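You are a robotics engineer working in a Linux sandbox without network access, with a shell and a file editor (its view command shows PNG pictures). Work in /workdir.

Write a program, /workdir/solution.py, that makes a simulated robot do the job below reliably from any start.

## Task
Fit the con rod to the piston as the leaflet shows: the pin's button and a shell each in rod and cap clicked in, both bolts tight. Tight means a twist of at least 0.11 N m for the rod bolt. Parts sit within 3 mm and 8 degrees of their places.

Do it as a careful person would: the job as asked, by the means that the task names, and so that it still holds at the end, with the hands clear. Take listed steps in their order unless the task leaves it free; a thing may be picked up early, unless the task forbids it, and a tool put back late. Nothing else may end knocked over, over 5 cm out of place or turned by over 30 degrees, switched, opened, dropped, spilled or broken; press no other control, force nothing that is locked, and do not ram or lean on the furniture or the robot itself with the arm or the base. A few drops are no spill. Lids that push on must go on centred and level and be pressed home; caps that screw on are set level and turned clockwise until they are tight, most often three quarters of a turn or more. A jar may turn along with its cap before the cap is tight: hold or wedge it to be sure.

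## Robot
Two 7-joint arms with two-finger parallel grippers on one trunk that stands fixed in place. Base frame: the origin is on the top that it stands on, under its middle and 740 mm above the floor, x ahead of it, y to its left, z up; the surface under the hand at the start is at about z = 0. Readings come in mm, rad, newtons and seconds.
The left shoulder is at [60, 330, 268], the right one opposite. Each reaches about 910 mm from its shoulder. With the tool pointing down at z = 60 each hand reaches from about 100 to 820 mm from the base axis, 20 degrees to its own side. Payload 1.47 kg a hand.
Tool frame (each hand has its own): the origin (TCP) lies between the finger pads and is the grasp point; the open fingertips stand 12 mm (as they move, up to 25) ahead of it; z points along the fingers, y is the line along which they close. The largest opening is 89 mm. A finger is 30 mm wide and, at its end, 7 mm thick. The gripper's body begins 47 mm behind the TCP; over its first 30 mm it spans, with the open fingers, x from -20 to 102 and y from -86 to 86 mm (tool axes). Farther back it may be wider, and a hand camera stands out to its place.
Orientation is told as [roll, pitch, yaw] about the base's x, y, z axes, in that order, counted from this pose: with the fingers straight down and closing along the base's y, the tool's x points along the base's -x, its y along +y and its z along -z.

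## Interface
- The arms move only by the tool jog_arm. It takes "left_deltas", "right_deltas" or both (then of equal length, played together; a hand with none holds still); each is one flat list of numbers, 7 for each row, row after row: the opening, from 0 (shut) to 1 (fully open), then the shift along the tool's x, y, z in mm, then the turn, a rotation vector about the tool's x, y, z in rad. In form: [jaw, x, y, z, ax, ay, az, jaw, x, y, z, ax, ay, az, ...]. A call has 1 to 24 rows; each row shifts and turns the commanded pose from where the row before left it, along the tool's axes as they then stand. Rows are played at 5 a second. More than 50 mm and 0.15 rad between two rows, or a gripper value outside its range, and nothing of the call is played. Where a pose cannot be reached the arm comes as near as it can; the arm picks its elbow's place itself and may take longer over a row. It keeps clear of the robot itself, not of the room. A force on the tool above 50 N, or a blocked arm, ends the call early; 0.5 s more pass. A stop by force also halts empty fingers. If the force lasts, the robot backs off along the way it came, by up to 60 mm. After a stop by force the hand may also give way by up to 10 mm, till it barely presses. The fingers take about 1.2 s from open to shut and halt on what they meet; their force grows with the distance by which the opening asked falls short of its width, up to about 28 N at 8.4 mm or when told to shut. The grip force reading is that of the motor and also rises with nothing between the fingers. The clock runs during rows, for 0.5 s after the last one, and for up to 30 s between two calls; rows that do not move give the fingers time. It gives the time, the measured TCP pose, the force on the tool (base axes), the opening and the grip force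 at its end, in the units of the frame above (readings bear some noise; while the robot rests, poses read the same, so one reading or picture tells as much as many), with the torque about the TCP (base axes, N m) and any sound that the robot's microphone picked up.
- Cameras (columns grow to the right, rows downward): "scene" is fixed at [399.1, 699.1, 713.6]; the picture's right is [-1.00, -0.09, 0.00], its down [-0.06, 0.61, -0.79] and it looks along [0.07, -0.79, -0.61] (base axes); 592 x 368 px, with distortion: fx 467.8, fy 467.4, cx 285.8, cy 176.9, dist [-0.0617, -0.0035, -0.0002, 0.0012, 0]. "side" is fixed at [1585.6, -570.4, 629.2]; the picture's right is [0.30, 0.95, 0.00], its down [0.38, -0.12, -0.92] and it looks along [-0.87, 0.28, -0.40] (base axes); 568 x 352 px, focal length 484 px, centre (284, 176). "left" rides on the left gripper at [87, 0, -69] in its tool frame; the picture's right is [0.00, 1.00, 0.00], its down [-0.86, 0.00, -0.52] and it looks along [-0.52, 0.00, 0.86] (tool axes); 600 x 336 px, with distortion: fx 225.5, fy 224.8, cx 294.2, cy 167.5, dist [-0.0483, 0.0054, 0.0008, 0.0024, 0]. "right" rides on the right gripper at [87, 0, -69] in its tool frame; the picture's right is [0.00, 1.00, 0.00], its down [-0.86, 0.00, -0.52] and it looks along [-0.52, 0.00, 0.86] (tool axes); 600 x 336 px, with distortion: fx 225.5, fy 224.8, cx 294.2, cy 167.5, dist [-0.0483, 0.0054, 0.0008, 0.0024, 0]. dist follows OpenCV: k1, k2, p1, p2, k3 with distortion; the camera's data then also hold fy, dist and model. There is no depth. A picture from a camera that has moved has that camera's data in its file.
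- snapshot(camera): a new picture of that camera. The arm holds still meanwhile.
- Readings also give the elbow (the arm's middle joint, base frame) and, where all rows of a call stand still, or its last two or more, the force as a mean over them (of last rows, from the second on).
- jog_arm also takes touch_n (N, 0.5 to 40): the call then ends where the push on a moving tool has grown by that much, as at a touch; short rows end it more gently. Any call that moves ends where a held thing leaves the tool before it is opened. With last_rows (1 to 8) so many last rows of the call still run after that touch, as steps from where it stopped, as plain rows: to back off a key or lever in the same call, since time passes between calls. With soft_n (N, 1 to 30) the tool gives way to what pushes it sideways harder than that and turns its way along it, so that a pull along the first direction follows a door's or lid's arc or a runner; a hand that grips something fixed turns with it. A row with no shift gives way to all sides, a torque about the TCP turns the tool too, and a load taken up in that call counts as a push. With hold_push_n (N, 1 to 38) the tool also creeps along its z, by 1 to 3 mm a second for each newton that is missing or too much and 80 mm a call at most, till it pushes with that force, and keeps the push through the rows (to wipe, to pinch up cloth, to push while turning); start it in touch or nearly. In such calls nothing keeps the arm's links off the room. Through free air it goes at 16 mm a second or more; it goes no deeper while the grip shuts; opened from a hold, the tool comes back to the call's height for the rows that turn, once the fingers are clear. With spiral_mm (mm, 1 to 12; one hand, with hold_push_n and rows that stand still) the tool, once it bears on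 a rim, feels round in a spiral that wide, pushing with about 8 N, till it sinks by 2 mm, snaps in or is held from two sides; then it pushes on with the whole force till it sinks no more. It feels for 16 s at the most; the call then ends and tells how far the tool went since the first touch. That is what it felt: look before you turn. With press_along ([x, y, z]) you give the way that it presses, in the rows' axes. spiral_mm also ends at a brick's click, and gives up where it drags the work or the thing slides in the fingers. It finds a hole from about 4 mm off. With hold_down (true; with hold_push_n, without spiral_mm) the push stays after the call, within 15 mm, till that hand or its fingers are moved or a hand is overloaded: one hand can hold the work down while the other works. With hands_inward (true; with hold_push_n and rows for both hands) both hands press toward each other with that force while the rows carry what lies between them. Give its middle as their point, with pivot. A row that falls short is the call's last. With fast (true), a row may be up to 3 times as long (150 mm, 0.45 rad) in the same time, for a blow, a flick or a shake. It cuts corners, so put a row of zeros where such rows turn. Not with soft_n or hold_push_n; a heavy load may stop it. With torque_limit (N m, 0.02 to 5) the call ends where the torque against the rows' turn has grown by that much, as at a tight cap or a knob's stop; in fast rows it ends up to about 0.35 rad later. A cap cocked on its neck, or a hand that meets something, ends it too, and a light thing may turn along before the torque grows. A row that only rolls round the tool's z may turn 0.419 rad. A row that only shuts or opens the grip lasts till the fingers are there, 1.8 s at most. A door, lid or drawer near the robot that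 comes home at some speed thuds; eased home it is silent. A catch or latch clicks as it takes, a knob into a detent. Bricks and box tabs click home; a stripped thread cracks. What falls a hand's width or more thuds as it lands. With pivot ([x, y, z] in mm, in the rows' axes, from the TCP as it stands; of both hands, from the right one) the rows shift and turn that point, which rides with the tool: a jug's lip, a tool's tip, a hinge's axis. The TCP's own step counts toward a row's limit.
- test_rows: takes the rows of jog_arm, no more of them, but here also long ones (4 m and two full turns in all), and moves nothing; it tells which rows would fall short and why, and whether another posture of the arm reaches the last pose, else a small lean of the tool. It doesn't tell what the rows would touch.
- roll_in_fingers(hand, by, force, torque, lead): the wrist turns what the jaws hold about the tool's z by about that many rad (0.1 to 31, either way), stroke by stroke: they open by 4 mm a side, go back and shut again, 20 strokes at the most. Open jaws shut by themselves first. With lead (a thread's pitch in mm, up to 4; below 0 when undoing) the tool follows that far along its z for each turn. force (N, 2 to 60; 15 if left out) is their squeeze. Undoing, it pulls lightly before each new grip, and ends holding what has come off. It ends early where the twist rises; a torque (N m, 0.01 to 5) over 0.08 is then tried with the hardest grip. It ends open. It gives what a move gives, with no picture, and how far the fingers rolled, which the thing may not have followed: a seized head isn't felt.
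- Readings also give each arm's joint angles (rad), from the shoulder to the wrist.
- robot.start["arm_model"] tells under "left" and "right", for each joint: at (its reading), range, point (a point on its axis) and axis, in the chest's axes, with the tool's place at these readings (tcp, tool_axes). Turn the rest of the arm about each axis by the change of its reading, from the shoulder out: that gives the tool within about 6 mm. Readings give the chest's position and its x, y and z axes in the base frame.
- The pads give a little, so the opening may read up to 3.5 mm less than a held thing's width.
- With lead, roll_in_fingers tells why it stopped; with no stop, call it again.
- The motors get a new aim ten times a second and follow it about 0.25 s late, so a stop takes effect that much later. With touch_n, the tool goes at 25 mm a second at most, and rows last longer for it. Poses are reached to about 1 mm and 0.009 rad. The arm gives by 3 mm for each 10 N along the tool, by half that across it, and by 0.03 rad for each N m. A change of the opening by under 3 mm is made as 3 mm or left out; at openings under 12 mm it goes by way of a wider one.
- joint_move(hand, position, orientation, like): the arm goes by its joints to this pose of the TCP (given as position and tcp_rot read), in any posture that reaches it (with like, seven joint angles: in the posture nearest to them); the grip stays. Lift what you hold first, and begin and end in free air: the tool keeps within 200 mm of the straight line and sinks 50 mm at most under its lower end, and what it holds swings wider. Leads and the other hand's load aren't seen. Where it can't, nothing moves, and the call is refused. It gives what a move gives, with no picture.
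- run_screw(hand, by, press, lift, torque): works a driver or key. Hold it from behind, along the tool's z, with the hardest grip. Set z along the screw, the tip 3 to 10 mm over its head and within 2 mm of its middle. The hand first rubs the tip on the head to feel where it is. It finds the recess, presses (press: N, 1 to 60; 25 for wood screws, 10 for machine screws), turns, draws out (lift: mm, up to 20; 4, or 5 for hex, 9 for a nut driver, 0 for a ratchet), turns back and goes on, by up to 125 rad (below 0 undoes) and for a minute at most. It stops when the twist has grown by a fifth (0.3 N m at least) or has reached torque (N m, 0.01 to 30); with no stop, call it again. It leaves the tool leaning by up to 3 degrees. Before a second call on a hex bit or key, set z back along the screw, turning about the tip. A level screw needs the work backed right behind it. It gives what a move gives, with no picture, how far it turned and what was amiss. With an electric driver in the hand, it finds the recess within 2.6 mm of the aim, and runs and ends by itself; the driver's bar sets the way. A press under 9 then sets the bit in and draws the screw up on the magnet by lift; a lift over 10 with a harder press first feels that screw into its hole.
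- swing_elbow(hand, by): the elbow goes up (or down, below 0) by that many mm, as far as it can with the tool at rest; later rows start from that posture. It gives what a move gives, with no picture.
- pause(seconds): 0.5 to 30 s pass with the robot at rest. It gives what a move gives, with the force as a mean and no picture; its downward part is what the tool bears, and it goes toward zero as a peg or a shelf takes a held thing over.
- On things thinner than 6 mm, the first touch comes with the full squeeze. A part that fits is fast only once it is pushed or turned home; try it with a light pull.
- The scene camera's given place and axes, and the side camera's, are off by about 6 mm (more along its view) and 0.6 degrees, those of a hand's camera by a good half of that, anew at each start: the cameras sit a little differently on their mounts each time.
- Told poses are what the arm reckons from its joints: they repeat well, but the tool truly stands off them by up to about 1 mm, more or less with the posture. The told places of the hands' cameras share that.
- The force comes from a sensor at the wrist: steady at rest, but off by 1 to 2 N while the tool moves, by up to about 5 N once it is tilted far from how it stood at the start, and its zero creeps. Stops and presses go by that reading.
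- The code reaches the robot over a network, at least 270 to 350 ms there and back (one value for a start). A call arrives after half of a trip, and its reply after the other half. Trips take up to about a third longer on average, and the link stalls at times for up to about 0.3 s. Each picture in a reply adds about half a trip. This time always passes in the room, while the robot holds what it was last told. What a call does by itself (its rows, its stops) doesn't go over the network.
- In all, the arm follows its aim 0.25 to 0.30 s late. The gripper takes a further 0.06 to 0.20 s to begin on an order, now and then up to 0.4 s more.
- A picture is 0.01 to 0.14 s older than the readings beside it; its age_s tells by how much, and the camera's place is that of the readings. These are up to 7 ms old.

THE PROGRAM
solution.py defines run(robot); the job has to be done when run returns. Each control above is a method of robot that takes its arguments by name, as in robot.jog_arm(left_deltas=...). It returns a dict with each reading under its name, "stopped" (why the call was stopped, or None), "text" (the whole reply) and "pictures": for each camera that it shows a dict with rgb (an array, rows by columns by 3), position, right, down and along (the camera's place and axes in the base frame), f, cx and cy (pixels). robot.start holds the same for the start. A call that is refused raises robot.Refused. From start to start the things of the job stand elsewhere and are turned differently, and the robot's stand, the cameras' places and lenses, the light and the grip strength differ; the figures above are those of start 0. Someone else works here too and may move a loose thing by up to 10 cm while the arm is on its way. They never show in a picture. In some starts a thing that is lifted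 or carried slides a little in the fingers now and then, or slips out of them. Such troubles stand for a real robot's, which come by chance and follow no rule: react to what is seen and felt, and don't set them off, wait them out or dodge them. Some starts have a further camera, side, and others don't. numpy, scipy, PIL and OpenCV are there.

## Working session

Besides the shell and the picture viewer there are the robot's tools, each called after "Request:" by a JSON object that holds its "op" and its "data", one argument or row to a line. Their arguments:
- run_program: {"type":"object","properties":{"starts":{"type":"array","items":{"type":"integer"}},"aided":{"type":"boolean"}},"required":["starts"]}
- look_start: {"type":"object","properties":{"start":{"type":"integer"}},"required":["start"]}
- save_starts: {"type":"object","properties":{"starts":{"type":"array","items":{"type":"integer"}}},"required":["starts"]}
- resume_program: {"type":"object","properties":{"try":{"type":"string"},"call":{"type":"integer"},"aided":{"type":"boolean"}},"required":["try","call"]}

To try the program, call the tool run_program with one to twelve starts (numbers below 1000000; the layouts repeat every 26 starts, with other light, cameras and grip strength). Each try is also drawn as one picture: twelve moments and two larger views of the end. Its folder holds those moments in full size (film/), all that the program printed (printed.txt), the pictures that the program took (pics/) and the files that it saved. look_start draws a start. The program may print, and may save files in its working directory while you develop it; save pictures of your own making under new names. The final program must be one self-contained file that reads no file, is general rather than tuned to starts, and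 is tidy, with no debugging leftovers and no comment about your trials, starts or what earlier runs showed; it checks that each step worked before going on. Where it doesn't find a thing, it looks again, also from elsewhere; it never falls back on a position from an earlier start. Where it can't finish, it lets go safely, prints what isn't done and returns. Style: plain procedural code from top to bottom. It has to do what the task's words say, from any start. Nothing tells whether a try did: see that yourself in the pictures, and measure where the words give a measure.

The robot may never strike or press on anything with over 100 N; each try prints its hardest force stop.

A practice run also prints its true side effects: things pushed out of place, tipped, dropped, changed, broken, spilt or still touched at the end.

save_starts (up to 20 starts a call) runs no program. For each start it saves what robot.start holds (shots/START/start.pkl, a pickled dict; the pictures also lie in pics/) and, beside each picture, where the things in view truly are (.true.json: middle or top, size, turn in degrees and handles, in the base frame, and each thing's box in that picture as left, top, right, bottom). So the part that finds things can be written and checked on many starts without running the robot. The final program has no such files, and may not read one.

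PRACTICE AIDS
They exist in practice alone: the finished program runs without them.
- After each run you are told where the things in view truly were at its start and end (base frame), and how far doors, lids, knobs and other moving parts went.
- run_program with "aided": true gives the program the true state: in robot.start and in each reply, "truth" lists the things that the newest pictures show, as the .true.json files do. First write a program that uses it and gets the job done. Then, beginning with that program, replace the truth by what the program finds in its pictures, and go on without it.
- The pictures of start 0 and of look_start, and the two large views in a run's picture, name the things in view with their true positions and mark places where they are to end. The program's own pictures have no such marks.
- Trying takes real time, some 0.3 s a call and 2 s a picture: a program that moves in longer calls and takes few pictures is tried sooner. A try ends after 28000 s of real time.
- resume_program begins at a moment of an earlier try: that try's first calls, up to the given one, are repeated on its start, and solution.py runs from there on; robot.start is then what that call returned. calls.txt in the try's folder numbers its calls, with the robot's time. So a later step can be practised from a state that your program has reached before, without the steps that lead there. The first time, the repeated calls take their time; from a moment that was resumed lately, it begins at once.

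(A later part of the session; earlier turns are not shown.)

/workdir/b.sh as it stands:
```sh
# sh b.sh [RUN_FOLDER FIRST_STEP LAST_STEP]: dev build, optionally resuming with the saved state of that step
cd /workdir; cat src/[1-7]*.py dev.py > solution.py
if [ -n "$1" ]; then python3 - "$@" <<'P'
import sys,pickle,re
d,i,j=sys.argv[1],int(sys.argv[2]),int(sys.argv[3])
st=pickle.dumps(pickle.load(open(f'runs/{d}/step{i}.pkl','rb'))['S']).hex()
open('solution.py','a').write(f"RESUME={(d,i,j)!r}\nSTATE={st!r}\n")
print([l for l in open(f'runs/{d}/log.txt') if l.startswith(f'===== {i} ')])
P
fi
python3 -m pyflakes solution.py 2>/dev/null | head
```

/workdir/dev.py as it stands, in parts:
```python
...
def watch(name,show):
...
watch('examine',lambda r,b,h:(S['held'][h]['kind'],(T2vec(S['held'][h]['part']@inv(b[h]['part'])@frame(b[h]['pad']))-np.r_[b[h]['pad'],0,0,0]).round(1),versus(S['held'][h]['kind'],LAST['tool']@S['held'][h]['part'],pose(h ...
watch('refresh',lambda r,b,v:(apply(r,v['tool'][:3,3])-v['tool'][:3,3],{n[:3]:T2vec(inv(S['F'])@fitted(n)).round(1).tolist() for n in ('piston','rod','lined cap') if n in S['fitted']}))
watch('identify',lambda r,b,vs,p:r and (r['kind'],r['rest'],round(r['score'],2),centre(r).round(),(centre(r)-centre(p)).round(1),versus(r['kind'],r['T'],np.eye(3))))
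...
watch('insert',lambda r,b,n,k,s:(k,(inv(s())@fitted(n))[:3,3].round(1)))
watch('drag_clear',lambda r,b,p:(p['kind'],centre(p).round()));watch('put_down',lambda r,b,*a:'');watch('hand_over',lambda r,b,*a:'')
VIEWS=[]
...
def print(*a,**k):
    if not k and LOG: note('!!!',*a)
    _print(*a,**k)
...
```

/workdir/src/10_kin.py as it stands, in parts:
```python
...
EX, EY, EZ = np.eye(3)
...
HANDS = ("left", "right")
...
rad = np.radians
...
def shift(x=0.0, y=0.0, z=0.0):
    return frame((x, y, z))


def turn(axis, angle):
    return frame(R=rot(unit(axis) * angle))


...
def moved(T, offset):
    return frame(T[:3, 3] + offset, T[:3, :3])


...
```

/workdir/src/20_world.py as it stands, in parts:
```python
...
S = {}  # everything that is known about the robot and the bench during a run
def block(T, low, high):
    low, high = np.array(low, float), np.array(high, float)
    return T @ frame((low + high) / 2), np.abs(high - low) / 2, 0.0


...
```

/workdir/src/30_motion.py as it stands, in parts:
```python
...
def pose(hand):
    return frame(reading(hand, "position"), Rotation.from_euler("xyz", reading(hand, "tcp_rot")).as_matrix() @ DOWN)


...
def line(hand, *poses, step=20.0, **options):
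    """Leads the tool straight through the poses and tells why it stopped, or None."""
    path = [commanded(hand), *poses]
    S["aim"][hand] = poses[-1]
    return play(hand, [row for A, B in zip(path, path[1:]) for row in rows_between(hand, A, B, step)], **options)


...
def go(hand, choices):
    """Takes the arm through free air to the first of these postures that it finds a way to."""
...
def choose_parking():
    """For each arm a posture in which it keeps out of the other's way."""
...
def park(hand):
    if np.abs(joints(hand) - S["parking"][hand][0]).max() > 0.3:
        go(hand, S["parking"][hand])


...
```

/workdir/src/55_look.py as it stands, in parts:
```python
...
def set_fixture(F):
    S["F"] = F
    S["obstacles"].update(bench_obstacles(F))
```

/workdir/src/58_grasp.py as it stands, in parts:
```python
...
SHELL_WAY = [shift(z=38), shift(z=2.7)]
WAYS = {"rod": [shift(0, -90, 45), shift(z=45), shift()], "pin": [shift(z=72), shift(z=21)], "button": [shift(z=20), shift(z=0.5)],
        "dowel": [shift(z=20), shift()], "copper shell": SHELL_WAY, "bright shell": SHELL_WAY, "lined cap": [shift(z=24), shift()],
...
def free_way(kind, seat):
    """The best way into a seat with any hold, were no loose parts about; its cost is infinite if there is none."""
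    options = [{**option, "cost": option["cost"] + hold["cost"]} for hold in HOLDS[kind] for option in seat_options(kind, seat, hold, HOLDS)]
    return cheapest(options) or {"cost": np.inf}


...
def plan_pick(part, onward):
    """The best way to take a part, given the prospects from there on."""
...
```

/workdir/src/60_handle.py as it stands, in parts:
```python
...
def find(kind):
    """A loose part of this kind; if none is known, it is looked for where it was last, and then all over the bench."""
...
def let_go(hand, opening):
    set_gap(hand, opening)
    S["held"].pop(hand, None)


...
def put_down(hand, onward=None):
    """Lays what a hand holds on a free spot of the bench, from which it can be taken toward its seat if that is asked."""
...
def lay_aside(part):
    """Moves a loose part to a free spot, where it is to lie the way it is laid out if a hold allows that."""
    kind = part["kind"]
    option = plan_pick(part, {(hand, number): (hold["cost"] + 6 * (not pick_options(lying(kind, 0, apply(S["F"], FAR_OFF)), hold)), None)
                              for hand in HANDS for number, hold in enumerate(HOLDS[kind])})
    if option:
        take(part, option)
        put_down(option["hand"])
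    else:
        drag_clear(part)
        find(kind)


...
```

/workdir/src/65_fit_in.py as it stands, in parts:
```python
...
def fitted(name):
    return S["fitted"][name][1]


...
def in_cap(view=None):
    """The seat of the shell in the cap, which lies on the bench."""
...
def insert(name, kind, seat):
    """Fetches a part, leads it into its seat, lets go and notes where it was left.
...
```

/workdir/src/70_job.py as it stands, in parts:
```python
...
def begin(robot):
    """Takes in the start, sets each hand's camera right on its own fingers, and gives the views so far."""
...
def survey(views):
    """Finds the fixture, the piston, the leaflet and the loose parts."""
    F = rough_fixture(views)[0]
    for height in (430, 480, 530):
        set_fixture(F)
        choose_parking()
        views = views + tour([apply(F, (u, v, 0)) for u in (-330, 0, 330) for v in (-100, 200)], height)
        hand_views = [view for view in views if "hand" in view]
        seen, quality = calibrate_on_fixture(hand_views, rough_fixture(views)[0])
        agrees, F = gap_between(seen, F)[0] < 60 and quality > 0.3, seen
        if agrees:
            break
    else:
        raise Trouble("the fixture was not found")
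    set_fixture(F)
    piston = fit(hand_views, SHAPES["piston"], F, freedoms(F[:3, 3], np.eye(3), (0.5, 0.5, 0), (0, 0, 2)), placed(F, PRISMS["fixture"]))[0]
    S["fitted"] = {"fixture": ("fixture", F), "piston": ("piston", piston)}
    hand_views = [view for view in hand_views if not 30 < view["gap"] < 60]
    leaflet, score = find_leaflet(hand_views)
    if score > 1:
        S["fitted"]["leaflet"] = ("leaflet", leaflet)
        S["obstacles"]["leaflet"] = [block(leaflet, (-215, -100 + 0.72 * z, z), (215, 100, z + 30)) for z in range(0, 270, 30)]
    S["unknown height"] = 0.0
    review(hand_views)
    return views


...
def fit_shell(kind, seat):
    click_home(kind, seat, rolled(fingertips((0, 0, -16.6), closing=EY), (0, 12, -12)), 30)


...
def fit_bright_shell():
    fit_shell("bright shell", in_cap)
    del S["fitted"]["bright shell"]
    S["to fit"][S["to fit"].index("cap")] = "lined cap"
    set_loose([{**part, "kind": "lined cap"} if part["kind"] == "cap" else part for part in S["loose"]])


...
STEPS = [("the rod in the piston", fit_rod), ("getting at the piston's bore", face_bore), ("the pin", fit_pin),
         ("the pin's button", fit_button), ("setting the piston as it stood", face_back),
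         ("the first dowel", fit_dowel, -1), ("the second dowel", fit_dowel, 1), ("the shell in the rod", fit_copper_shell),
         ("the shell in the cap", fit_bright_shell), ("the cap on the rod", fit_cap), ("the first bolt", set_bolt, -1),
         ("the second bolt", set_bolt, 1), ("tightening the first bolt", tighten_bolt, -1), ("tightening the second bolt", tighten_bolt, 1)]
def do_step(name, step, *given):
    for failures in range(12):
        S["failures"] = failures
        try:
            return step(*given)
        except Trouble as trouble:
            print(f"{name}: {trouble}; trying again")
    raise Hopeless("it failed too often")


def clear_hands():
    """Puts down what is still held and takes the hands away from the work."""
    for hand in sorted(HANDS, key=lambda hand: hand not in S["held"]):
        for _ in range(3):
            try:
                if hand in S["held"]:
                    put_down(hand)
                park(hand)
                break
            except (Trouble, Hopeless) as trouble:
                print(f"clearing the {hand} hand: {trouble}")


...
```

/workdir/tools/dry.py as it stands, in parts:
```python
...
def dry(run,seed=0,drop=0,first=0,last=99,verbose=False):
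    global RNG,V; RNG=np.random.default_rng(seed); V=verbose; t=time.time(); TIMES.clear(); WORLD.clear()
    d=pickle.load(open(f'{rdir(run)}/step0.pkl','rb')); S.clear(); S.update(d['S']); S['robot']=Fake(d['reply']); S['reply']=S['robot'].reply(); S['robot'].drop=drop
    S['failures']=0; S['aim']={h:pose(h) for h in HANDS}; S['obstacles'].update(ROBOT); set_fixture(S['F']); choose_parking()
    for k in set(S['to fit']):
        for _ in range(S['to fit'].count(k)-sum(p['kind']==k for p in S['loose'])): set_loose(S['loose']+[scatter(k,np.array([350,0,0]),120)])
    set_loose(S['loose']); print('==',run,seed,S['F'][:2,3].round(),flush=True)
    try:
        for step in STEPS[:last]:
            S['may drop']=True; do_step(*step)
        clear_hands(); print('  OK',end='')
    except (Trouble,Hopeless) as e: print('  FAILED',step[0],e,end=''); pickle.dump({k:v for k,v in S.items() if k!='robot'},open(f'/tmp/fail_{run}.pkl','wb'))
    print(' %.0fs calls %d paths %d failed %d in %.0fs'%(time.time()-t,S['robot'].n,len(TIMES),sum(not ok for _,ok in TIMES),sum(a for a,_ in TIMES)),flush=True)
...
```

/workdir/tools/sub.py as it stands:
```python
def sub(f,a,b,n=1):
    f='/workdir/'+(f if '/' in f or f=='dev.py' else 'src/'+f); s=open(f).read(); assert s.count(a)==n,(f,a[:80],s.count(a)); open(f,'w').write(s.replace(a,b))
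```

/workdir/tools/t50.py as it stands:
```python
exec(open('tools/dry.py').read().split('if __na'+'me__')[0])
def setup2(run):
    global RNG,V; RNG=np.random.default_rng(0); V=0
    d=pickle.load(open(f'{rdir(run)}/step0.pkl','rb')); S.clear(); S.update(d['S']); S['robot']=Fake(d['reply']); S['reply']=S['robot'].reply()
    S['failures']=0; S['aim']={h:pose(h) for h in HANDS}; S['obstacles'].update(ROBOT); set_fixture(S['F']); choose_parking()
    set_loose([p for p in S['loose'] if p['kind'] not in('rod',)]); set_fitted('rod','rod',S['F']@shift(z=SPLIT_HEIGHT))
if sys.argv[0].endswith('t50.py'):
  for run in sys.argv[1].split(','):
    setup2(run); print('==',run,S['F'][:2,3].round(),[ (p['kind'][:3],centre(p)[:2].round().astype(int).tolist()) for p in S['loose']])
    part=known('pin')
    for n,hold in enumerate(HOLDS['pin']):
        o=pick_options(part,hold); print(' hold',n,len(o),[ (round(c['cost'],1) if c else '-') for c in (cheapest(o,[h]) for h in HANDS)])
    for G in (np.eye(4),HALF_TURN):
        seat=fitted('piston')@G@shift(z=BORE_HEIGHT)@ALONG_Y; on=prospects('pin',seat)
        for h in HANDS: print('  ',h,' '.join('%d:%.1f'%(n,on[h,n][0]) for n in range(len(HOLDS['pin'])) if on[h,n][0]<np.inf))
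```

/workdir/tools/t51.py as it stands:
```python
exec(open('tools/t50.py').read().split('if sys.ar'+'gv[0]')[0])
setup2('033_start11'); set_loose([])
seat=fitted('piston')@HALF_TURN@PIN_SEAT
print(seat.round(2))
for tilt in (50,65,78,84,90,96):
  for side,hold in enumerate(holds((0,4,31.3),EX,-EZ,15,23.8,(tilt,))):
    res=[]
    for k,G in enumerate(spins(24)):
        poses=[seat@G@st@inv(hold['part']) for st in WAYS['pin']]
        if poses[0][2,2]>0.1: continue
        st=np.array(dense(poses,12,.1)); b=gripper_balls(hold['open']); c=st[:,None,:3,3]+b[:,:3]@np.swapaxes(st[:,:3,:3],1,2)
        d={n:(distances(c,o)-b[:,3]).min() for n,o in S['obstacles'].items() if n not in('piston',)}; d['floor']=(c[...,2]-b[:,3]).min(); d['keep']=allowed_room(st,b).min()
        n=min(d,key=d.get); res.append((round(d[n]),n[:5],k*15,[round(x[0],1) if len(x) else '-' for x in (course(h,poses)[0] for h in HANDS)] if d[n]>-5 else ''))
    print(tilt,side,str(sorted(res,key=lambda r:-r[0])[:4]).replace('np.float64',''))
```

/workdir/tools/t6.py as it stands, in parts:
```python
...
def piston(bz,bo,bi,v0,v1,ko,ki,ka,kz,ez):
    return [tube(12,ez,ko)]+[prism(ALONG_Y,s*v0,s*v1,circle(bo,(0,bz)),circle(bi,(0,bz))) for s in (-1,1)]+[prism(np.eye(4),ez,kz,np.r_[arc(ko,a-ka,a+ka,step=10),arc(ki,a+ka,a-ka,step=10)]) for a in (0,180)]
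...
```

```bash
cd /workdir; python3 - <<'E'
import sys; sys.path.insert(0,'tools')
from sub import sub
sub('src/70_job.py','''        S["fitted"]["leaflet"] = ("leaflet", leaflet)
        S["obstacles"]["leaflet"] = [block(leaflet, (-215, -100 + 0.72 * z, z), (215, 100, z + 30)) for z in range(0, 270, 30)]
''','''        set_leaflet(leaflet)
''')
open('src/55_look.py','a').write('''

def set_leaflet(T):
    S["fitted"]["leaflet"] = ("leaflet", T)
    S["obstacles"]["leaflet"] = [block(T @ shift(y=-96) @ turn(EX, rad(54.3)), (-214, -3, -80), (214, 330, 4)), block(T, (-214, 0, 0), (214, 100, 130))]
''')
for f in ('tools/dry.py','tools/t50.py'): sub(f,"set_fixture(S['F']); choose_parking()","set_fixture(S['F']); 'leaflet' in S['fitted'] and set_leaflet(fitted('leaflet')); choose_parking()")
sub('src/58_grasp.py','"pin": [shift(z=72), shift(z=21)]','"pin": [shift(z=70), shift(z=21)]')
E
OMP_NUM_THREADS=1 python3 tools/t51.py | cut -c1-150; V=1 OMP_NUM_THREADS=1 LAST=5 python3 tools/dry.py 033_start11
```

```text
[[   0.01    0.      1.    209.84]
 [   1.      0.     -0.01 -250.25]
 [   0.      1.      0.     54.  ]
 [   0.      0.      0.      1.  ]]
50 0 [(6, 'posts', 165, [(2.0), (0.6)]), (3, 'posts', 150, [(1.9), (0.5)]), (1, 'leafl', 180, ['-', (1.2)]), (-1, 'posts', 135, [(2.7), (0.8)])]
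50 1 [(-40, 'leafl', 270, ''), (-41, 'leafl', 195, ''), (-41, 'leafl', 210, ''), (-41, 'leafl', 225, '')]
65 0 [(-3, 'posts', 120, [(1.2), (0.2)]), (-3, 'posts', 240, ['-', (0.1)]), (-4, 'posts', 105, [(1.1), (0.2)]), (-4, 'posts', 135, [(1.7), (0.2)])]
65 1 [(-5, 'leafl', 255, ['-', (0.1)]), (-10, 'leafl', 240, ''), (-11, 'floor', 270, ''), (-14, 'leafl', 150, '')]
78 0 [(-4, 'posts', 120, [(1.0), (0.2)]), (-4, 'posts', 240, ['-', (0.1)]), (-5, 'posts', 105, [(1.0), (0.2)]), (-5, 'posts', 255, ['-', (0.1)])]
78 1 [(5, 'rod', 180, [(1.2), (0.5)]), (1, 'posts', 150, [(1.0), (0.2)]), (1, 'posts', 165, [(1.0), (0.3)]), (0, 'posts', 195, ['-', (0.4)])]
84 0 [(-4, 'posts', 120, [(1.0), (0.2)]), (-4, 'posts', 240, ['-', (0.2)]), (-5, 'posts', 105, [(1.0), (0.2)]), (-5, 'posts', 255, ['-', (0.1)])]
84 1 [(-4, 'posts', 120, [(1.0), (0.1)]), (-4, 'posts', 240, ['-', (0.3)]), (-5, 'posts', 105, [(1.0), (0.1)]), (-5, 'posts', 255, ['-', (0.2)])]
90 0 [(-5, 'posts', 120, [(1.0), (0.2)]), (-5, 'posts', 240, ['-', (0.4)]), (-6, 'posts', 105, ''), (-7, 'posts', 255, '')]
90 1 [(-4, 'posts', 120, [(1.0), (0.1)]), (-4, 'posts', 240, ['-', (0.4)]), (-6, 'posts', 105, ''), (-7, 'posts', 255, '')]
96 0 [(-8, 'posts', 105, ''), (-8, 'posts', 255, ''), (-13, 'posts', 120, ''), (-13, 'posts', 240, '')]
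96 1 [(-4, 'posts', 120, [(1.0), (0.1)]), (-4, 'posts', 240, ['-', (0.4)]), (-8, 'posts', 105, ''), (-8, 'posts', 255, '')]
== 033_start11 0 [ 210. -250.]
  take rod right [2] 3.0
  place rod right [-0.7 -0.  -0.7]
  press rod right 0.9 [ 0.  0. -1.]
  turn
  take pin right [4] 3.5
  place pin right [-0.6 -0.4 -0.7]
  press pin right 0.4 [-0.5  0.8 -0.4]
  take button right [0] 1.3
  place button right [-0.7 -0.3 -0.6]
  press button right 0.1 [-0.7 -0.3 -0.6]
  turn
  OK 8s calls 120 paths 12 failed 0 in 2s
```

```bash
cd /workdir; python3 - <<'E'
import sys; sys.path.insert(0,'tools')
from sub import sub
sub('src/60_handle.py','''    kind = part["kind"]
    option = plan_pick(part, {(hand''','''    for hand in list(S["held"]):
        put_down(hand)
    kind = part["kind"]
    option = plan_pick(part, {(hand''')
sub('src/70_job.py','''    fit_shell("bright shell", in_cap)
''','''    if "bright shell" not in S["fitted"] and (find("cap")["rest"] or free_way("bright shell", in_cap())["cost"] > 4):
        lay_aside(find("cap"))
    fit_shell("bright shell", in_cap)
''')
sub('src/70_job.py','''        except Trouble as trouble:
            print(f"{name}''','''        except (Trouble, S["robot"].Refused) as trouble:
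            print(f"{name}''')
s=open('src/70_job.py').read()
s=s[:s.index('def clear_hands')]+'''def set_down_here(hand):
    """Lowers what a hand holds until it bears on something, and lets go."""
    line(hand, moved(pose(hand), -pose(hand)[2, 3] * EZ), step=5, touch_n=5)
    let_go(hand, S["held"][hand]["open"])
    line(hand, moved(pose(hand), 60 * EZ), touch_n=8)


def clear_hands():
    """Puts down what is still held and takes the hands away from the work."""
    for hand in sorted(HANDS, key=lambda hand: hand not in S["held"]):
        for attempt in range(4):
            try:
                if hand in S["held"]:
                    put_down(hand) if attempt < 2 else set_down_here(hand)
                elif attempt:
                    line(hand, pose(hand) @ shift(z=-40), touch_n=8)
                park(hand)
                break
            except (Trouble, Hopeless, S["robot"].Refused) as trouble:
                print(f"clearing the {hand} hand: {trouble}")


def run(robot):
    done = 0
    try:
        survey(begin(robot))
        for step in STEPS:
            do_step(*step)
            done += 1
        print("The rod is fitted to the piston.")
    except (Trouble, Hopeless, robot.Refused) as trouble:
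        print(f"Stopped: {trouble}. Not done:", ", ".join(step[0] for step in STEPS[done:]))
    if "parking" in S:
        clear_hands()
'''
open('src/70_job.py','w').write(s)
sub('dev.py',"if n in S['fitted']}))","if n in S['fitted']},[(t['yaw'],t['centre'][2]) for t in LAST.get('truth') or [] if t['name']=='slipper piston']))")
sub('dev.py',"watch('put_down'","watch('turn_round',lambda r,b:'');watch('lay_aside',lambda r,b,p:p['kind']);watch('put_down'")
E
sh b.sh; cat tools/lg.sh
```

```text
# lg.sh RUN [from step] [to step]: the notes of a log without the plain moves
f=$(ls -d /workdir/runs/$1* | head -1)/log.txt
awk -v a="${2:-0}" -v b="${3:-99}" '/^===== [0-9]/{s=$2+0;on=(s>=a&&s<=b)} on||(a<0)' $f | grep -E "#|=====|!!!|stopped|heard|went since|Error|roll${X:+|$X}" | grep -v -E "# (review|take${N:+|$N})|REFUSED" | sed -E 's/stopped in row/row/; s/right hand: |left hand: //; s/ pis:.*\] \[/ [/; s/jog_a //; s/ +/ /g; s/\. / /g' | cut -c1-${W:-150}
```

Request:
{"op": "run_program", "data": {
  "starts": [11,15,19,21,23,13],
  "aided": true
}}

```text
start 11: the program ran to its end; ended at 1429 s after 579 calls; force stops 0; side effects: none; picture: runs/037_start11/film.png
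truly, at the start (base frame, mm): con rod middle [163.0, -22.0, 12.0], turned 177.0 degrees; gudgeon pin middle [130.0, -429.0, 26.0], turned -90.0 degrees; rod cap middle [316.0, -219.0, 17.0], turned 109.0 degrees; ring dowel middle [27.0, -530.0, 8.0], turned -118.0 degrees; ring dowel middle [191.0, -606.0, 8.0], turned -100.0 degrees; pin button middle [286.0, -645.0, 10.0], turned 150.0 degrees; copper bearing shell middle [297.0, 17.0, 13.0], turned 23.0 degrees; bright bearing shell middle [219.0, 105.0, 13.0], turned -79.0 degrees; rod bolt middle [321.0, -406.0, 6.0], turned 91.0 degrees; rod bolt middle [410.0, -397.0, 6.0], turned 71.0 degrees; leaflet middle [532.0, -86.0, 133.0], turned -110.0 degrees; slipper piston middle [210.0, -250.0, 45.0], turned -90.0 degrees
truly, at the end (base frame, mm): con rod middle [210.0, -250.0, 115.0], turned -91.0 degrees; gudgeon pin middle [209.0, -250.0, 54.0], turned 90.0 degrees; rod cap middle [210.0, -250.0, 211.0], turned -91.0 degrees; pin button middle [177.0, -250.0, 54.0], turned 90.0 degrees; copper bearing shell middle [210.0, -250.0, 181.0], turned -91.0 degrees; bright bearing shell middle [210.0, -250.0, 207.0], turned 90.0 degrees; rod bolt middle [210.0, -216.0, 211.0], turned -64.0 degrees; rod bolt middle [209.0, -284.0, 211.0], turned -89.0 degrees
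the rod in the piston: the part is not where it was; trying again
the pin: the right hand did not arrive (stopped in row 5 (right hand): the force on the tool changed by as much as was asked; the commanded pose now lies on the row's line, as far along as the tool got); trying again
the pin: the right hand did not arrive (stopped in row 5 (right hand): the force on the tool changed by as much as was asked; the commanded pose now lies on the row's line, as far along as the tool got); trying again
the pin: the right hand did not arrive (stopped in row 5 (right hand): the force on the tool changed by as much as was asked; the commanded pose now lies on the row's line, as far along as the tool got); trying again
the pin: the right hand did not arrive (stopped in row 5 (right hand): the force on the tool changed by as much as was asked; the commanded pose now lies on the row's line, as far along as the tool got); trying again
the pin: the right hand did not arrive (stopped in row 5 (right hand): the force on the tool changed by as much as was asked; the commanded pose now lies on the row's line, as far along as the tool got); trying again
the pin: the right hand did not arrive (stopped in row 5 (right hand): the force on the tool changed by as much as was asked; the commanded pose now lies on the row's line, as far along as the tool got); trying again
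the pin: the right hand did not arrive (stopped in row 5 (right hand): the force on the tool changed by as much as was asked; the commanded pose now lies on the row's line, as far along as the tool got); trying again
the pin: the right hand did not arrive (stopped in row 5 (right hand): the force on the tool changed by as much as was asked; the commanded pose now lies on the row's line, as far along as the tool got); trying again
The rod is fitted to the piston.

start 15: the program ran to its end; ended at 424 s after 175 calls; force stops 0; side effects: none; picture: runs/037_start15/film.png
truly, at the start (base frame, mm): con rod middle [70.0, 151.0, 12.0], turned 151.0 degrees; gudgeon pin middle [80.0, -179.0, 26.0], turned -90.0 degrees; rod cap middle [265.0, -110.0, 17.0], turned 63.0 degrees; ring dowel middle [115.0, -128.0, 8.0], turned -86.0 degrees; ring dowel middle [160.0, -161.0, 8.0], turned 74.0 degrees; pin button middle [153.0, -272.0, 10.0], turned -86.0 degrees; copper bearing shell middle [274.0, 68.0, 13.0], turned -160.0 degrees; bright bearing shell middle [285.0, 372.0, 13.0], turned 178.0 degrees; rod bolt middle [304.0, -24.0, 6.0], turned 95.0 degrees; rod bolt middle [42.0, -113.0, 6.0], turned 147.0 degrees; leaflet middle [456.0, 341.0, 133.0], turned -85.0 degrees; slipper piston middle [160.0, 0.0, 45.0], turned -90.0 degrees
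truly, at the end (base frame, mm): con rod middle [160.0, 1.0, 115.0], turned 90.0 degrees; gudgeon pin middle [227.0, 0.0, 29.0], turned -80.0 degrees; rod cap middle [265.0, -110.0, 17.0], turned 63.0 degrees; ring dowel middle [115.0, -128.0, 8.0], turned -86.0 degrees; ring dowel middle [160.0, -161.0, 8.0], turned 74.0 degrees; pin button middle [153.0, -272.0, 10.0], turned -86.0 degrees; copper bearing shell middle [274.0, 68.0, 13.0], turned -160.0 degrees; bright bearing shell middle [285.0, 372.0, 13.0], turned 178.0 degrees; rod bolt middle [311.0, -25.0, 6.0], turned 92.0 degrees; rod bolt middle [42.0, -113.0, 6.0], turned 147.0 degrees
the rod in the piston: the left arm was stopped on its way (stopped (left hand): the arm was blocked; the commanded pose is now the measured one); trying again
Stopped: there is no way to put the pin down. Not done: the pin, the pin's button, setting the piston as it stood, the first dowel, the second dowel, the shell in the rod, the shell in the cap, the cap on the rod, the first bolt, the second bolt, tightening the first bolt, tightening the second bolt
clearing the left hand: there is no way to put the pin down
clearing the left hand: there is no way to put the pin down

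start 19: the program ran to its end; ended at 1419 s after 585 calls; force stops 0; side effects: none; picture: runs/037_start19/film.png
truly, at the start (base frame, mm): con rod middle [186.0, 184.0, 12.0], turned -159.0 degrees; gudgeon pin middle [130.0, -229.0, 26.0], turned -90.0 degrees; rod cap middle [352.0, -3.0, 17.0], turned -11.0 degrees; ring dowel middle [150.0, -401.0, 8.0], turned -124.0 degrees; ring dowel middle [296.0, -218.0, 8.0], turned -23.0 degrees; pin button middle [380.0, 67.0, 10.0], turned -57.0 degrees; copper bearing shell middle [103.0, 10.0, 13.0], turned -160.0 degrees; bright bearing shell middle [303.0, 126.0, 13.0], turned -102.0 degrees; rod bolt middle [427.0, -175.0, 6.0], turned -18.0 degrees; rod bolt middle [332.0, -289.0, 6.0], turned 89.0 degrees; leaflet middle [531.0, 211.0, 133.0], turned -85.0 degrees; slipper piston middle [210.0, -50.0, 45.0], turned -90.0 degrees; parts carton middle [630.0, -490.0, 35.0], turned -93.0 degrees
truly, at the end (base frame, mm): con rod middle [210.0, -50.0, 115.0], turned -91.0 degrees; gudgeon pin middle [209.0, -50.0, 54.0], turned 90.0 degrees; rod cap middle [210.0, -50.0, 211.0], turned -91.0 degrees; pin button middle [177.0, -50.0, 54.0], turned 90.0 degrees; copper bearing shell middle [210.0, -50.0, 181.0], turned -91.0 degrees; bright bearing shell middle [210.0, -50.0, 207.0], turned 89.0 degrees; rod bolt middle [209.0, -84.0, 211.0], turned 134.0 degrees; rod bolt middle [210.0, -16.0, 211.0], turned -89.0 degrees
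setting the piston as it stood: the right hand did not arrive (None); trying again
the second dowel: the fingers did not get hold of the dowel; trying again
the second dowel: the part is not where it was; trying again
the cap on the rod: the lined cap has left the fingers; trying again
the first bolt: the part is out of this posture's reach; trying again
the first bolt: the part is out of this posture's reach; trying again
the first bolt: the bolt has left the fingers; trying again
The rod is fitted to the piston.

start 21: the program ran to its end; ended at 1482 s after 593 calls; force stops 0; side effects: none; picture: runs/037_start21/film.png
truly, at the start (base frame, mm): con rod middle [40.0, 494.0, 12.0], turned -157.0 degrees; gudgeon pin middle [130.0, 71.0, 26.0], turned -90.0 degrees; rod cap middle [324.0, 370.0, 17.0], turned 56.0 degrees; ring dowel middle [342.0, 216.0, 8.0], turned 91.0 degrees; pin button middle [468.0, 114.0, 10.0], turned 16.0 degrees; copper bearing shell middle [242.0, 458.0, 13.0], turned 12.0 degrees; bright bearing shell middle [115.0, 764.0, 13.0], turned -116.0 degrees; rod bolt middle [16.0, 234.0, 6.0], turned -160.0 degrees; rod bolt middle [267.0, 122.0, 6.0], turned 131.0 degrees; slipper piston middle [210.0, 250.0, 45.0], turned -90.0 degrees
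truly, at the end (base frame, mm): con rod middle [210.0, 250.0, 115.0], turned -91.0 degrees; rod cap middle [210.0, 251.0, 211.0], turned 89.0 degrees; pin button middle [177.0, 250.0, 54.0], turned 90.0 degrees; copper bearing shell middle [210.0, 250.0, 181.0], turned -91.0 degrees; bright bearing shell middle [210.0, 251.0, 207.0], turned 89.0 degrees; rod bolt middle [210.0, 284.0, 211.0], turned -93.0 degrees; rod bolt middle [209.0, 217.0, 211.0], turned -130.0 degrees
the second dowel: the dowel lay where no hand could take it; trying again
The rod is fitted to the piston.

start 23: the program ran to its end; ended at 1663 s after 694 calls; force stops 0; side effects: none; picture: runs/037_start23/film.png
truly, at the start (base frame, mm): con rod middle [230.0, 545.0, 12.0], turned -178.0 degrees; gudgeon pin middle [130.0, 171.0, 26.0], turned -90.0 degrees; rod cap middle [106.0, 686.0, 17.0], turned -172.0 degrees; ring dowel middle [76.0, 95.0, 8.0], turned -113.0 degrees; ring dowel middle [123.0, 252.0, 8.0], turned -114.0 degrees; pin button middle [91.0, 458.0, 10.0], turned 49.0 degrees; copper bearing shell middle [318.0, 634.0, 13.0], turned 171.0 degrees; bright bearing shell middle [316.0, 222.0, 13.0], turned 23.0 degrees; rod bolt middle [235.0, 49.0, 8.0], turned 130.0 degrees; rod bolt middle [169.0, 214.0, 6.0], turned 127.0 degrees; parts carton middle [630.0, -90.0, 35.0], turned -93.0 degrees; slipper piston middle [210.0, 350.0, 45.0], turned -90.0 degrees
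truly, at the end (base frame, mm): con rod middle [210.0, 351.0, 115.0], turned -91.0 degrees; gudgeon pin middle [210.0, 350.0, 53.0], turned -90.0 degrees; rod cap middle [210.0, 350.0, 211.0], turned 88.0 degrees; ring dowel middle [211.0, 384.0, 196.0], turned -57.0 degrees; ring dowel middle [209.0, 317.0, 196.0], turned -92.0 degrees; pin button middle [178.0, 350.0, 54.0], turned -91.0 degrees; copper bearing shell middle [210.0, 351.0, 181.0], turned 89.0 degrees; bright bearing shell middle [210.0, 350.0, 207.0], turned 89.0 degrees; rod bolt middle [209.0, 317.0, 211.0], turned -53.0 degrees; rod bolt middle [210.0, 385.0, 211.0], turned -67.0 degrees
the pin: the fingers did not get hold of the pin; trying again
the pin's button: the fingers did not get hold of the button; trying again
the pin's button: the part is not where it was; trying again
the first dowel: the dowel lay where no hand could take it; trying again
the second bolt: the bolt did not go into its seat; trying again
The rod is fitted to the piston.

start 13: the program ran to its end; ended at 1319 s after 534 calls; force stops 0; side effects: none; picture: runs/037_start13/film.png
truly, at the start (base frame, mm): con rod middle [666.0, -241.0, 12.0], turned 31.0 degrees; gudgeon pin middle [312.0, 0.0, 26.0], turned 135.0 degrees; rod cap middle [377.0, -348.0, 17.0], turned -173.0 degrees; ring dowel middle [100.0, -96.0, 8.0], turned -169.0 degrees; pin button middle [312.0, -99.0, 9.0], turned -96.0 degrees; copper bearing shell middle [784.0, -334.0, 13.0], turned -167.0 degrees; bright bearing shell middle [452.0, -84.0, 13.0], turned -42.0 degrees; rod bolt middle [157.0, -139.0, 6.0], turned 91.0 degrees; rod bolt middle [279.0, 174.0, 6.0], turned 159.0 degrees; leaflet middle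 [323.0, -609.0, 133.0], turned 114.0 degrees; slipper piston middle [382.0, -184.0, 45.0], turned 135.0 degrees
truly, at the end (base frame, mm): con rod middle [382.0, -183.0, 115.0], turned -45.0 degrees; gudgeon pin middle [382.0, -184.0, 54.0], turned -45.0 degrees; rod cap middle [382.0, -184.0, 211.0], turned -45.0 degrees; ring dowel middle [406.0, -207.0, 196.0], turned -49.0 degrees; pin button middle [405.0, -161.0, 54.0], turned 135.0 degrees; copper bearing shell middle [382.0, -183.0, 181.0], turned -44.0 degrees; bright bearing shell middle [382.0, -184.0, 207.0], turned 135.0 degrees; rod bolt middle [406.0, -207.0, 211.0], turned 104.0 degrees; rod bolt middle [357.0, -159.0, 211.0], turned 48.0 degrees; leaflet middle [323.0, -609.0, 133.0], turned 114.0 degrees
the pin: the pin has left the fingers; trying again
the pin's button: the part is not where it was; trying again
the shell in the cap: the bright shell has left the fingers; trying again
The rod is fitted to the piston.
```

```bash
cd /workdir; W=190 sh tools/lg.sh 037_start11 1 4 | head -60 | cut -c1-190
```

```text
===== 1 getting at the pistons bore call 97 209s
 # refresh [ 0.12 0.06 -0.2 ] [0.72 0.72] 
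 # turn_round 26s
===== 2 the pin call 118 236s
 # identify pin 0 0.41 [ 129 -430 25.] [-0 -0 -0.2] TRUE [0.5 0.6 0.5] tilt 90/90 [0.43 0.45 0.19 0.19] 
 # identify pin 0 0.37 [ 130 -429 25.] [ 0.1 0.2 -0.3] TRUE [0.5 0.4 0.8] tilt 90/90 [0.36 0.39 0.15 0.17] 
 # examine pin [-0.1 -0.2 0 0.4 -1.2 -0.4] TRUE [ 0.6 0.4 -1.3] tilt 90/89 [0.57] 
 # fetch right 2.5 [-0.66 -0.37 -0.66] 23s
143 r r: 5 touc: 12 [323.4 -247.1 65.9] f [0.3 0.3 -0.1] g 23.6 row 5 touch 
!!! the pin: the right hand did not arrive row 5 the force on the tool changed by as much as was asked; the commanded pose now lies on the rows line as far along as the tool got; trying agai
 # fetch right 2.0 [-0.66 -0.37 -0.66] 
145 r r: 5 touc: 12 [323.9 -247.6 66.0] f [-0.3 -0.2 0.2] g 23.6 row 5 touch 
!!! the pin: the right hand did not arrive row 5 the force on the tool changed by as much as was asked; the commanded pose now lies on the rows line as far along as the tool got; trying agai
 # fetch right 2.6 [-0.66 -0.37 -0.66] 
147 r r: 5 touc: 12 [323.8 -247.5 66.0] f [0.0 -0.4 -0.1] g 23.6 row 5 touch 
!!! the pin: the right hand did not arrive row 5 the force on the tool changed by as much as was asked; the commanded pose now lies on the rows line as far along as the tool got; trying agai
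 # fetch right 2.6 [-0.66 -0.37 -0.66] 
149 r r: 5 touc: 12 [328.6 -244.0 65.8] f [-0.6 -0.7 0.3] g 23.6 row 5 touch 
!!! the pin: the right hand did not arrive row 5 the force on the tool changed by as much as was asked; the commanded pose now lies on the rows line as far along as the tool got; trying agai
 # fetch right 2.3 [-0.66 -0.37 -0.66] 
151 r r: 5 touc: 12 [323.4 -247.0 64.7] f [0.3 0.0 -0.4] g 23.6 row 5 touch 
!!! the pin: the right hand did not arrive row 5 the force on the tool changed by as much as was asked; the commanded pose now lies on the rows line as far along as the tool got; trying agai
 # fetch right 4.3 [-0.66 -0.37 -0.66] 
153 r r: 5 touc: 12 [323.4 -247.9 64.7] f [0.0 -0.2 -0.4] g 23.6 row 5 touch 
!!! the pin: the right hand did not arrive row 5 the force on the tool changed by as much as was asked; the commanded pose now lies on the rows line as far along as the tool got; trying agai
 # fetch right 3.1 [-0.66 -0.37 -0.66] 
155 r r: 5 touc: 12 [323.5 -247.6 64.7] f [-0.2 -0.2 -0.2] g 23.6 row 5 touch 
!!! the pin: the right hand did not arrive row 5 the force on the tool changed by as much as was asked; the commanded pose now lies on the rows line as far along as the tool got; trying agai
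 # fetch right 3.9 [-0.66 -0.37 -0.66] 
157 r r: 5 touc: 12 [328.3 -244.7 65.6] f [-0.2 -0.6 -1.6] g 23.6 row 5 touch 
!!! the pin: the right hand did not arrive row 5 the force on the tool changed by as much as was asked; the commanded pose now lies on the rows line as far along as the tool got; trying agai
 # fetch right 4.1 [-0.66 -0.37 -0.66] 
 # examine pin [-0 0.1 -0 -0.4 -0.5 0.3] TRUE [-0.4 -0.1 -1.2] tilt 90/89 [0.5 0.54 0.54 0.53] 
 # refresh [-1.12 -0.09 -0.41] [0.47 0.47] 
 # insert pin [ 0 0 20.] 14s
 # refresh [-0.81 -0.25 0.01] [0.49 0.49] 
174 r r: 15 touc: 8 [268.3 -250.2 54.6] f [1.9 -0.5 -1.1] g 0.0 row 10 touch 
 # press pin 0.5 26s
===== 3 the pins button call 175 326s
 # identify button 0 0.65 [ 286 -645 9.] [-0 -0 -0.] TRUE [0.2 0 0.8] tilt 0/0 [0.8 0.8] 
 # identify button 0 0.58 [ 285 -645 9.] [-0.4 -0.1 -0.5] TRUE [0.6 0.1 1.3] tilt 0/0 [0.69 0.71] 
 # examine button [ 0.2 0.1 -0.8 0.1 -2.7 -0.1] TRUE [-0.9 0 -0.2] tilt 0/3 [0.41 0.51 0.51 0.52] 4s
 # fetch right 2.0 [-0.74 -0.34 -0.58] 17s
 # examine button [-0 -0.1 -0 0.1 -0 -0.1] TRUE [ 0.1 -0.1 -0.6] tilt 92/90 [0.57] 
 # refresh [-0.61 -0.44 -0.27] [0.49 0.49] 
203 r r: 8 touc: 5 [271.8 -247.5 57.8] f [-0.4 -0.1 1.0] g 23.6 row 8 touch [heard: snap] 
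 # insert button [ 0 0 -0.3] 36s
 # refresh [-0.83 -0.76 -0.76] [0.58 0.58] 
211 r r: 15 touc: 9 [279.1 -246.6 59.7] f [2.1 -0.3 0.5] g 0.0 row 10 touch 
 # press button 1.7 45s
===== 4 setting the piston as it stood call 212 371s
 # refresh [-0.19 -0.37 0.1 ] [0.7 0.7] 
 # turn_round 31s
```

```bash
cd /workdir; W=190 sh tools/lg.sh 037_start15 0 4 | head -70; grep -n -B3 -A3 "blocked" runs/037_start15/log.txt | head -12 | cut -c1-170
```

```text
===== 0 the rod in the piston call 47 135s
 # identify rod 0 0.33 [ 70 150 12.] [ 0 0 -0.1] TRUE [-0.4 0.6 0.2] tilt 90/90 [0.48 0.5 0.1 0.11] 
 # identify rod 0 0.35 [ 70 150 12.] [ 0.1 -0 -0.2] TRUE [-0.4 0.7 0.4] tilt 90/90 [0.51 0.53 0.1 0.1 ] 
 # examine rod [-0.1 -0 -0.1 -0.1 -0 0 ] TRUE [-0.1 0.1 0.5] tilt 90/90 [0.51 0.51 0.51 0.51] 
 # fetch left 2.0 [-0.99 0 -0.12] 42s
84 joint l [270.1 -6.9 195.1] f [0.4 -0.7 -3.5] g 26.4 stopped the arm was blocked; the commanded pose is now the measured one [the left forearm leant on something up to 15 N] dq 0.10
!!! the rod in the piston: the left arm was stopped on its way stopped the arm was blocked; the commanded pose is now the measured one; trying again
 # fetch left 1.2 [-0.99 0 -0.12] 
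 # examine rod [-5.8 -0.1 2.5 0.2 2.4 -0.4] TRUE [ 0.5 0.8 -1.2] tilt 3/2 [0.16 0.32 0.42 0.42] 5s
 # refresh [0.78 0.29 0.27] [0.43 0.43] 
 # examine rod [ 0 -0 -0 -0 0 -0.1] TRUE [ 0.5 -0.1 -0.3] tilt 1/0 [0.36 0.39 0.38 0.38] 
 # refresh [0.99 0.4 0.61] [0.43 0.43] 
98 l l: 17 touc: 6 [178.4 -0.2 108.2] f [0.1 -0.4 -3.2] g 26.4 row 17 touch 
 # insert rod [0 0 0.5] 24s
 # refresh [ 1.56 -0 -0.06] [0.66 0.7 ] 
110 l l: 11 touc: 4 [159.5 -0.2 197.9] f [0.3 0.1 0.8] g 0.0 row 7 touch 
 # press rod -0.1 37s
===== 1 getting at the pistons bore call 111 275s
 # refresh [ 1.33 0.06 -0.31] [0.65 0.69] 
 # turn_round 21s
===== 2 the pin call 126 296s
 # identify pin 0 0.28 [ 79 -179 25.] [-0.2 -0 -0.2] TRUE [0.7 0.1 1 ] tilt 90/90 [0.33 0.47 0.13 0.22] 
 # identify pin 0 0.22 [ 79 -179 25.] [-0.1 0.3 0.1] TRUE [ 0.9 -0.1 0.9] tilt 90/90 [0.26 0.29 0.19 0.21] 
 # examine pin [-0.4 -0.2 -0.5 0.1 0 0.2] TRUE [ 1 0.4 -0.5] tilt 90/90 [0.5 0.51 0.51 0.51] 
 # fetch left 0.2 [-0.43 0.01 -0.9 ] 15s
 # examine pin [-0.4 0.1 -0.5 0.1 -0.8 0.1] TRUE [1.7 0.4 1.6] tilt 93/89 [0.4 0.45 0.44 0.45] 
 # refresh [ 0.29 0.34 -0.04] [0.47 0.48] 
147 l l: 17 touc: 6 [263.5 -1.0 65.4] f [1.5 0.3 -0.6] g 23.6 row 5 touch 
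148 l l: 2 hold: 8 spir: 2.5 pres: [-0.91 -0.02 0.41] [261.9 -1.5 67.3] f [8.3 -0.3 -0.7] g 23.2 [the left tool went since the first touch: [-1.5 -0.1 1.5]] 
 # examine pin [-0.2 0.1 -0.3 -0.1 -0.5 -0.3] TRUE [4 0.5 2.4] tilt 97/90 [0.43 0.45 0.46 0.39] 
 # refresh [ 0.12 0.23 -0.05] [0.51 0.51] 
156 l l: 17 touc: 6 [262.6 -1.5 65.2] f [1.2 0.1 -0.8] g 23.2 row 5 touch 
157 l l: 2 hold: 8 spir: 3.5 pres: [-0.92 -0.01 0.4] [245.7 -0.1 70.0] f [-1.5 -0.6 -2.2] g 23.2 row 2 it sank and bears again or is held from two sides; the commanded pose is now the measur
 # examine pin [ 0 0.1 -0 0 -1.7 -0.1] TRUE [3.4 0.6 2.2] tilt 95/89 [0.38 0.4 0.43 0.43] 
 # refresh [0.05 0.33 0.07] [0.49 0.49] 
164 l l: 17 touc: 6 [262.0 0.3 66.5] f [1.9 0.4 -0.4] g 23.2 row 6 touch 
165 l l: 2 hold: 8 spir: 4.5 pres: [-0.93 -0.0 0.37] [249.6 1.6 70.4] f [2.6 -0.2 -0.8] g 23.2 row 2 it sank and bears again or is held from two sides; the commanded pose is now the measured
!!! Stopped: there is no way to put the pin down Not done: the pin the pins button setting the piston as it stood the first dowel the second dowel the shell in the rod the shell in the cap t
!!! clearing the there is no way to put the pin down
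!!! clearing the there is no way to put the pin down
169 l l: 24 touc: 5 [268.2 0.0 44.8] f [0.7 0.0 -1.0] g 23.2 row 17 touch 
===== end 413s
89-81 joint l [403.5 -183.2 109.6] f [0.2 -0.1 -4.0] g 26.4  dq 0.04
90-82 joint l [480.6 -118.0 117.1] f [0.2 -0.3 -3.7] g 26.4  dq 0.01
91-83 joint l [367.6 -45.1 134.1] f [0.6 -0.4 -3.8] g 26.4  dq 0.03
92:84 joint l [270.1 -6.9 195.1] f [0.4 -0.7 -3.5] g 26.4 stopped left hand: the arm was blocked; the commanded pose is now the measured one [the left forearm leant on so
93-85 joint l [367.3 -44.9 134.4] f [0.4 -0.3 -3.9] g 26.4  dq 0.06
94:!!! the rod in the piston: the left arm was stopped on its way stopped left hand: the arm was blocked; the commanded pose is now the measured one; trying again
95-  # fetch left 1.2 [-0.99 0.  -0.12] 
96-86 joint l [264.5 0.1 214.0] f [0.4 -0.5 -3.7] g 26.4  dq 0.01
97-87 jog_a l l: 5 touc: 12 [264.2 -0.1 159.1] f [0.4 -0.6 -3.3] g 26.4  
```

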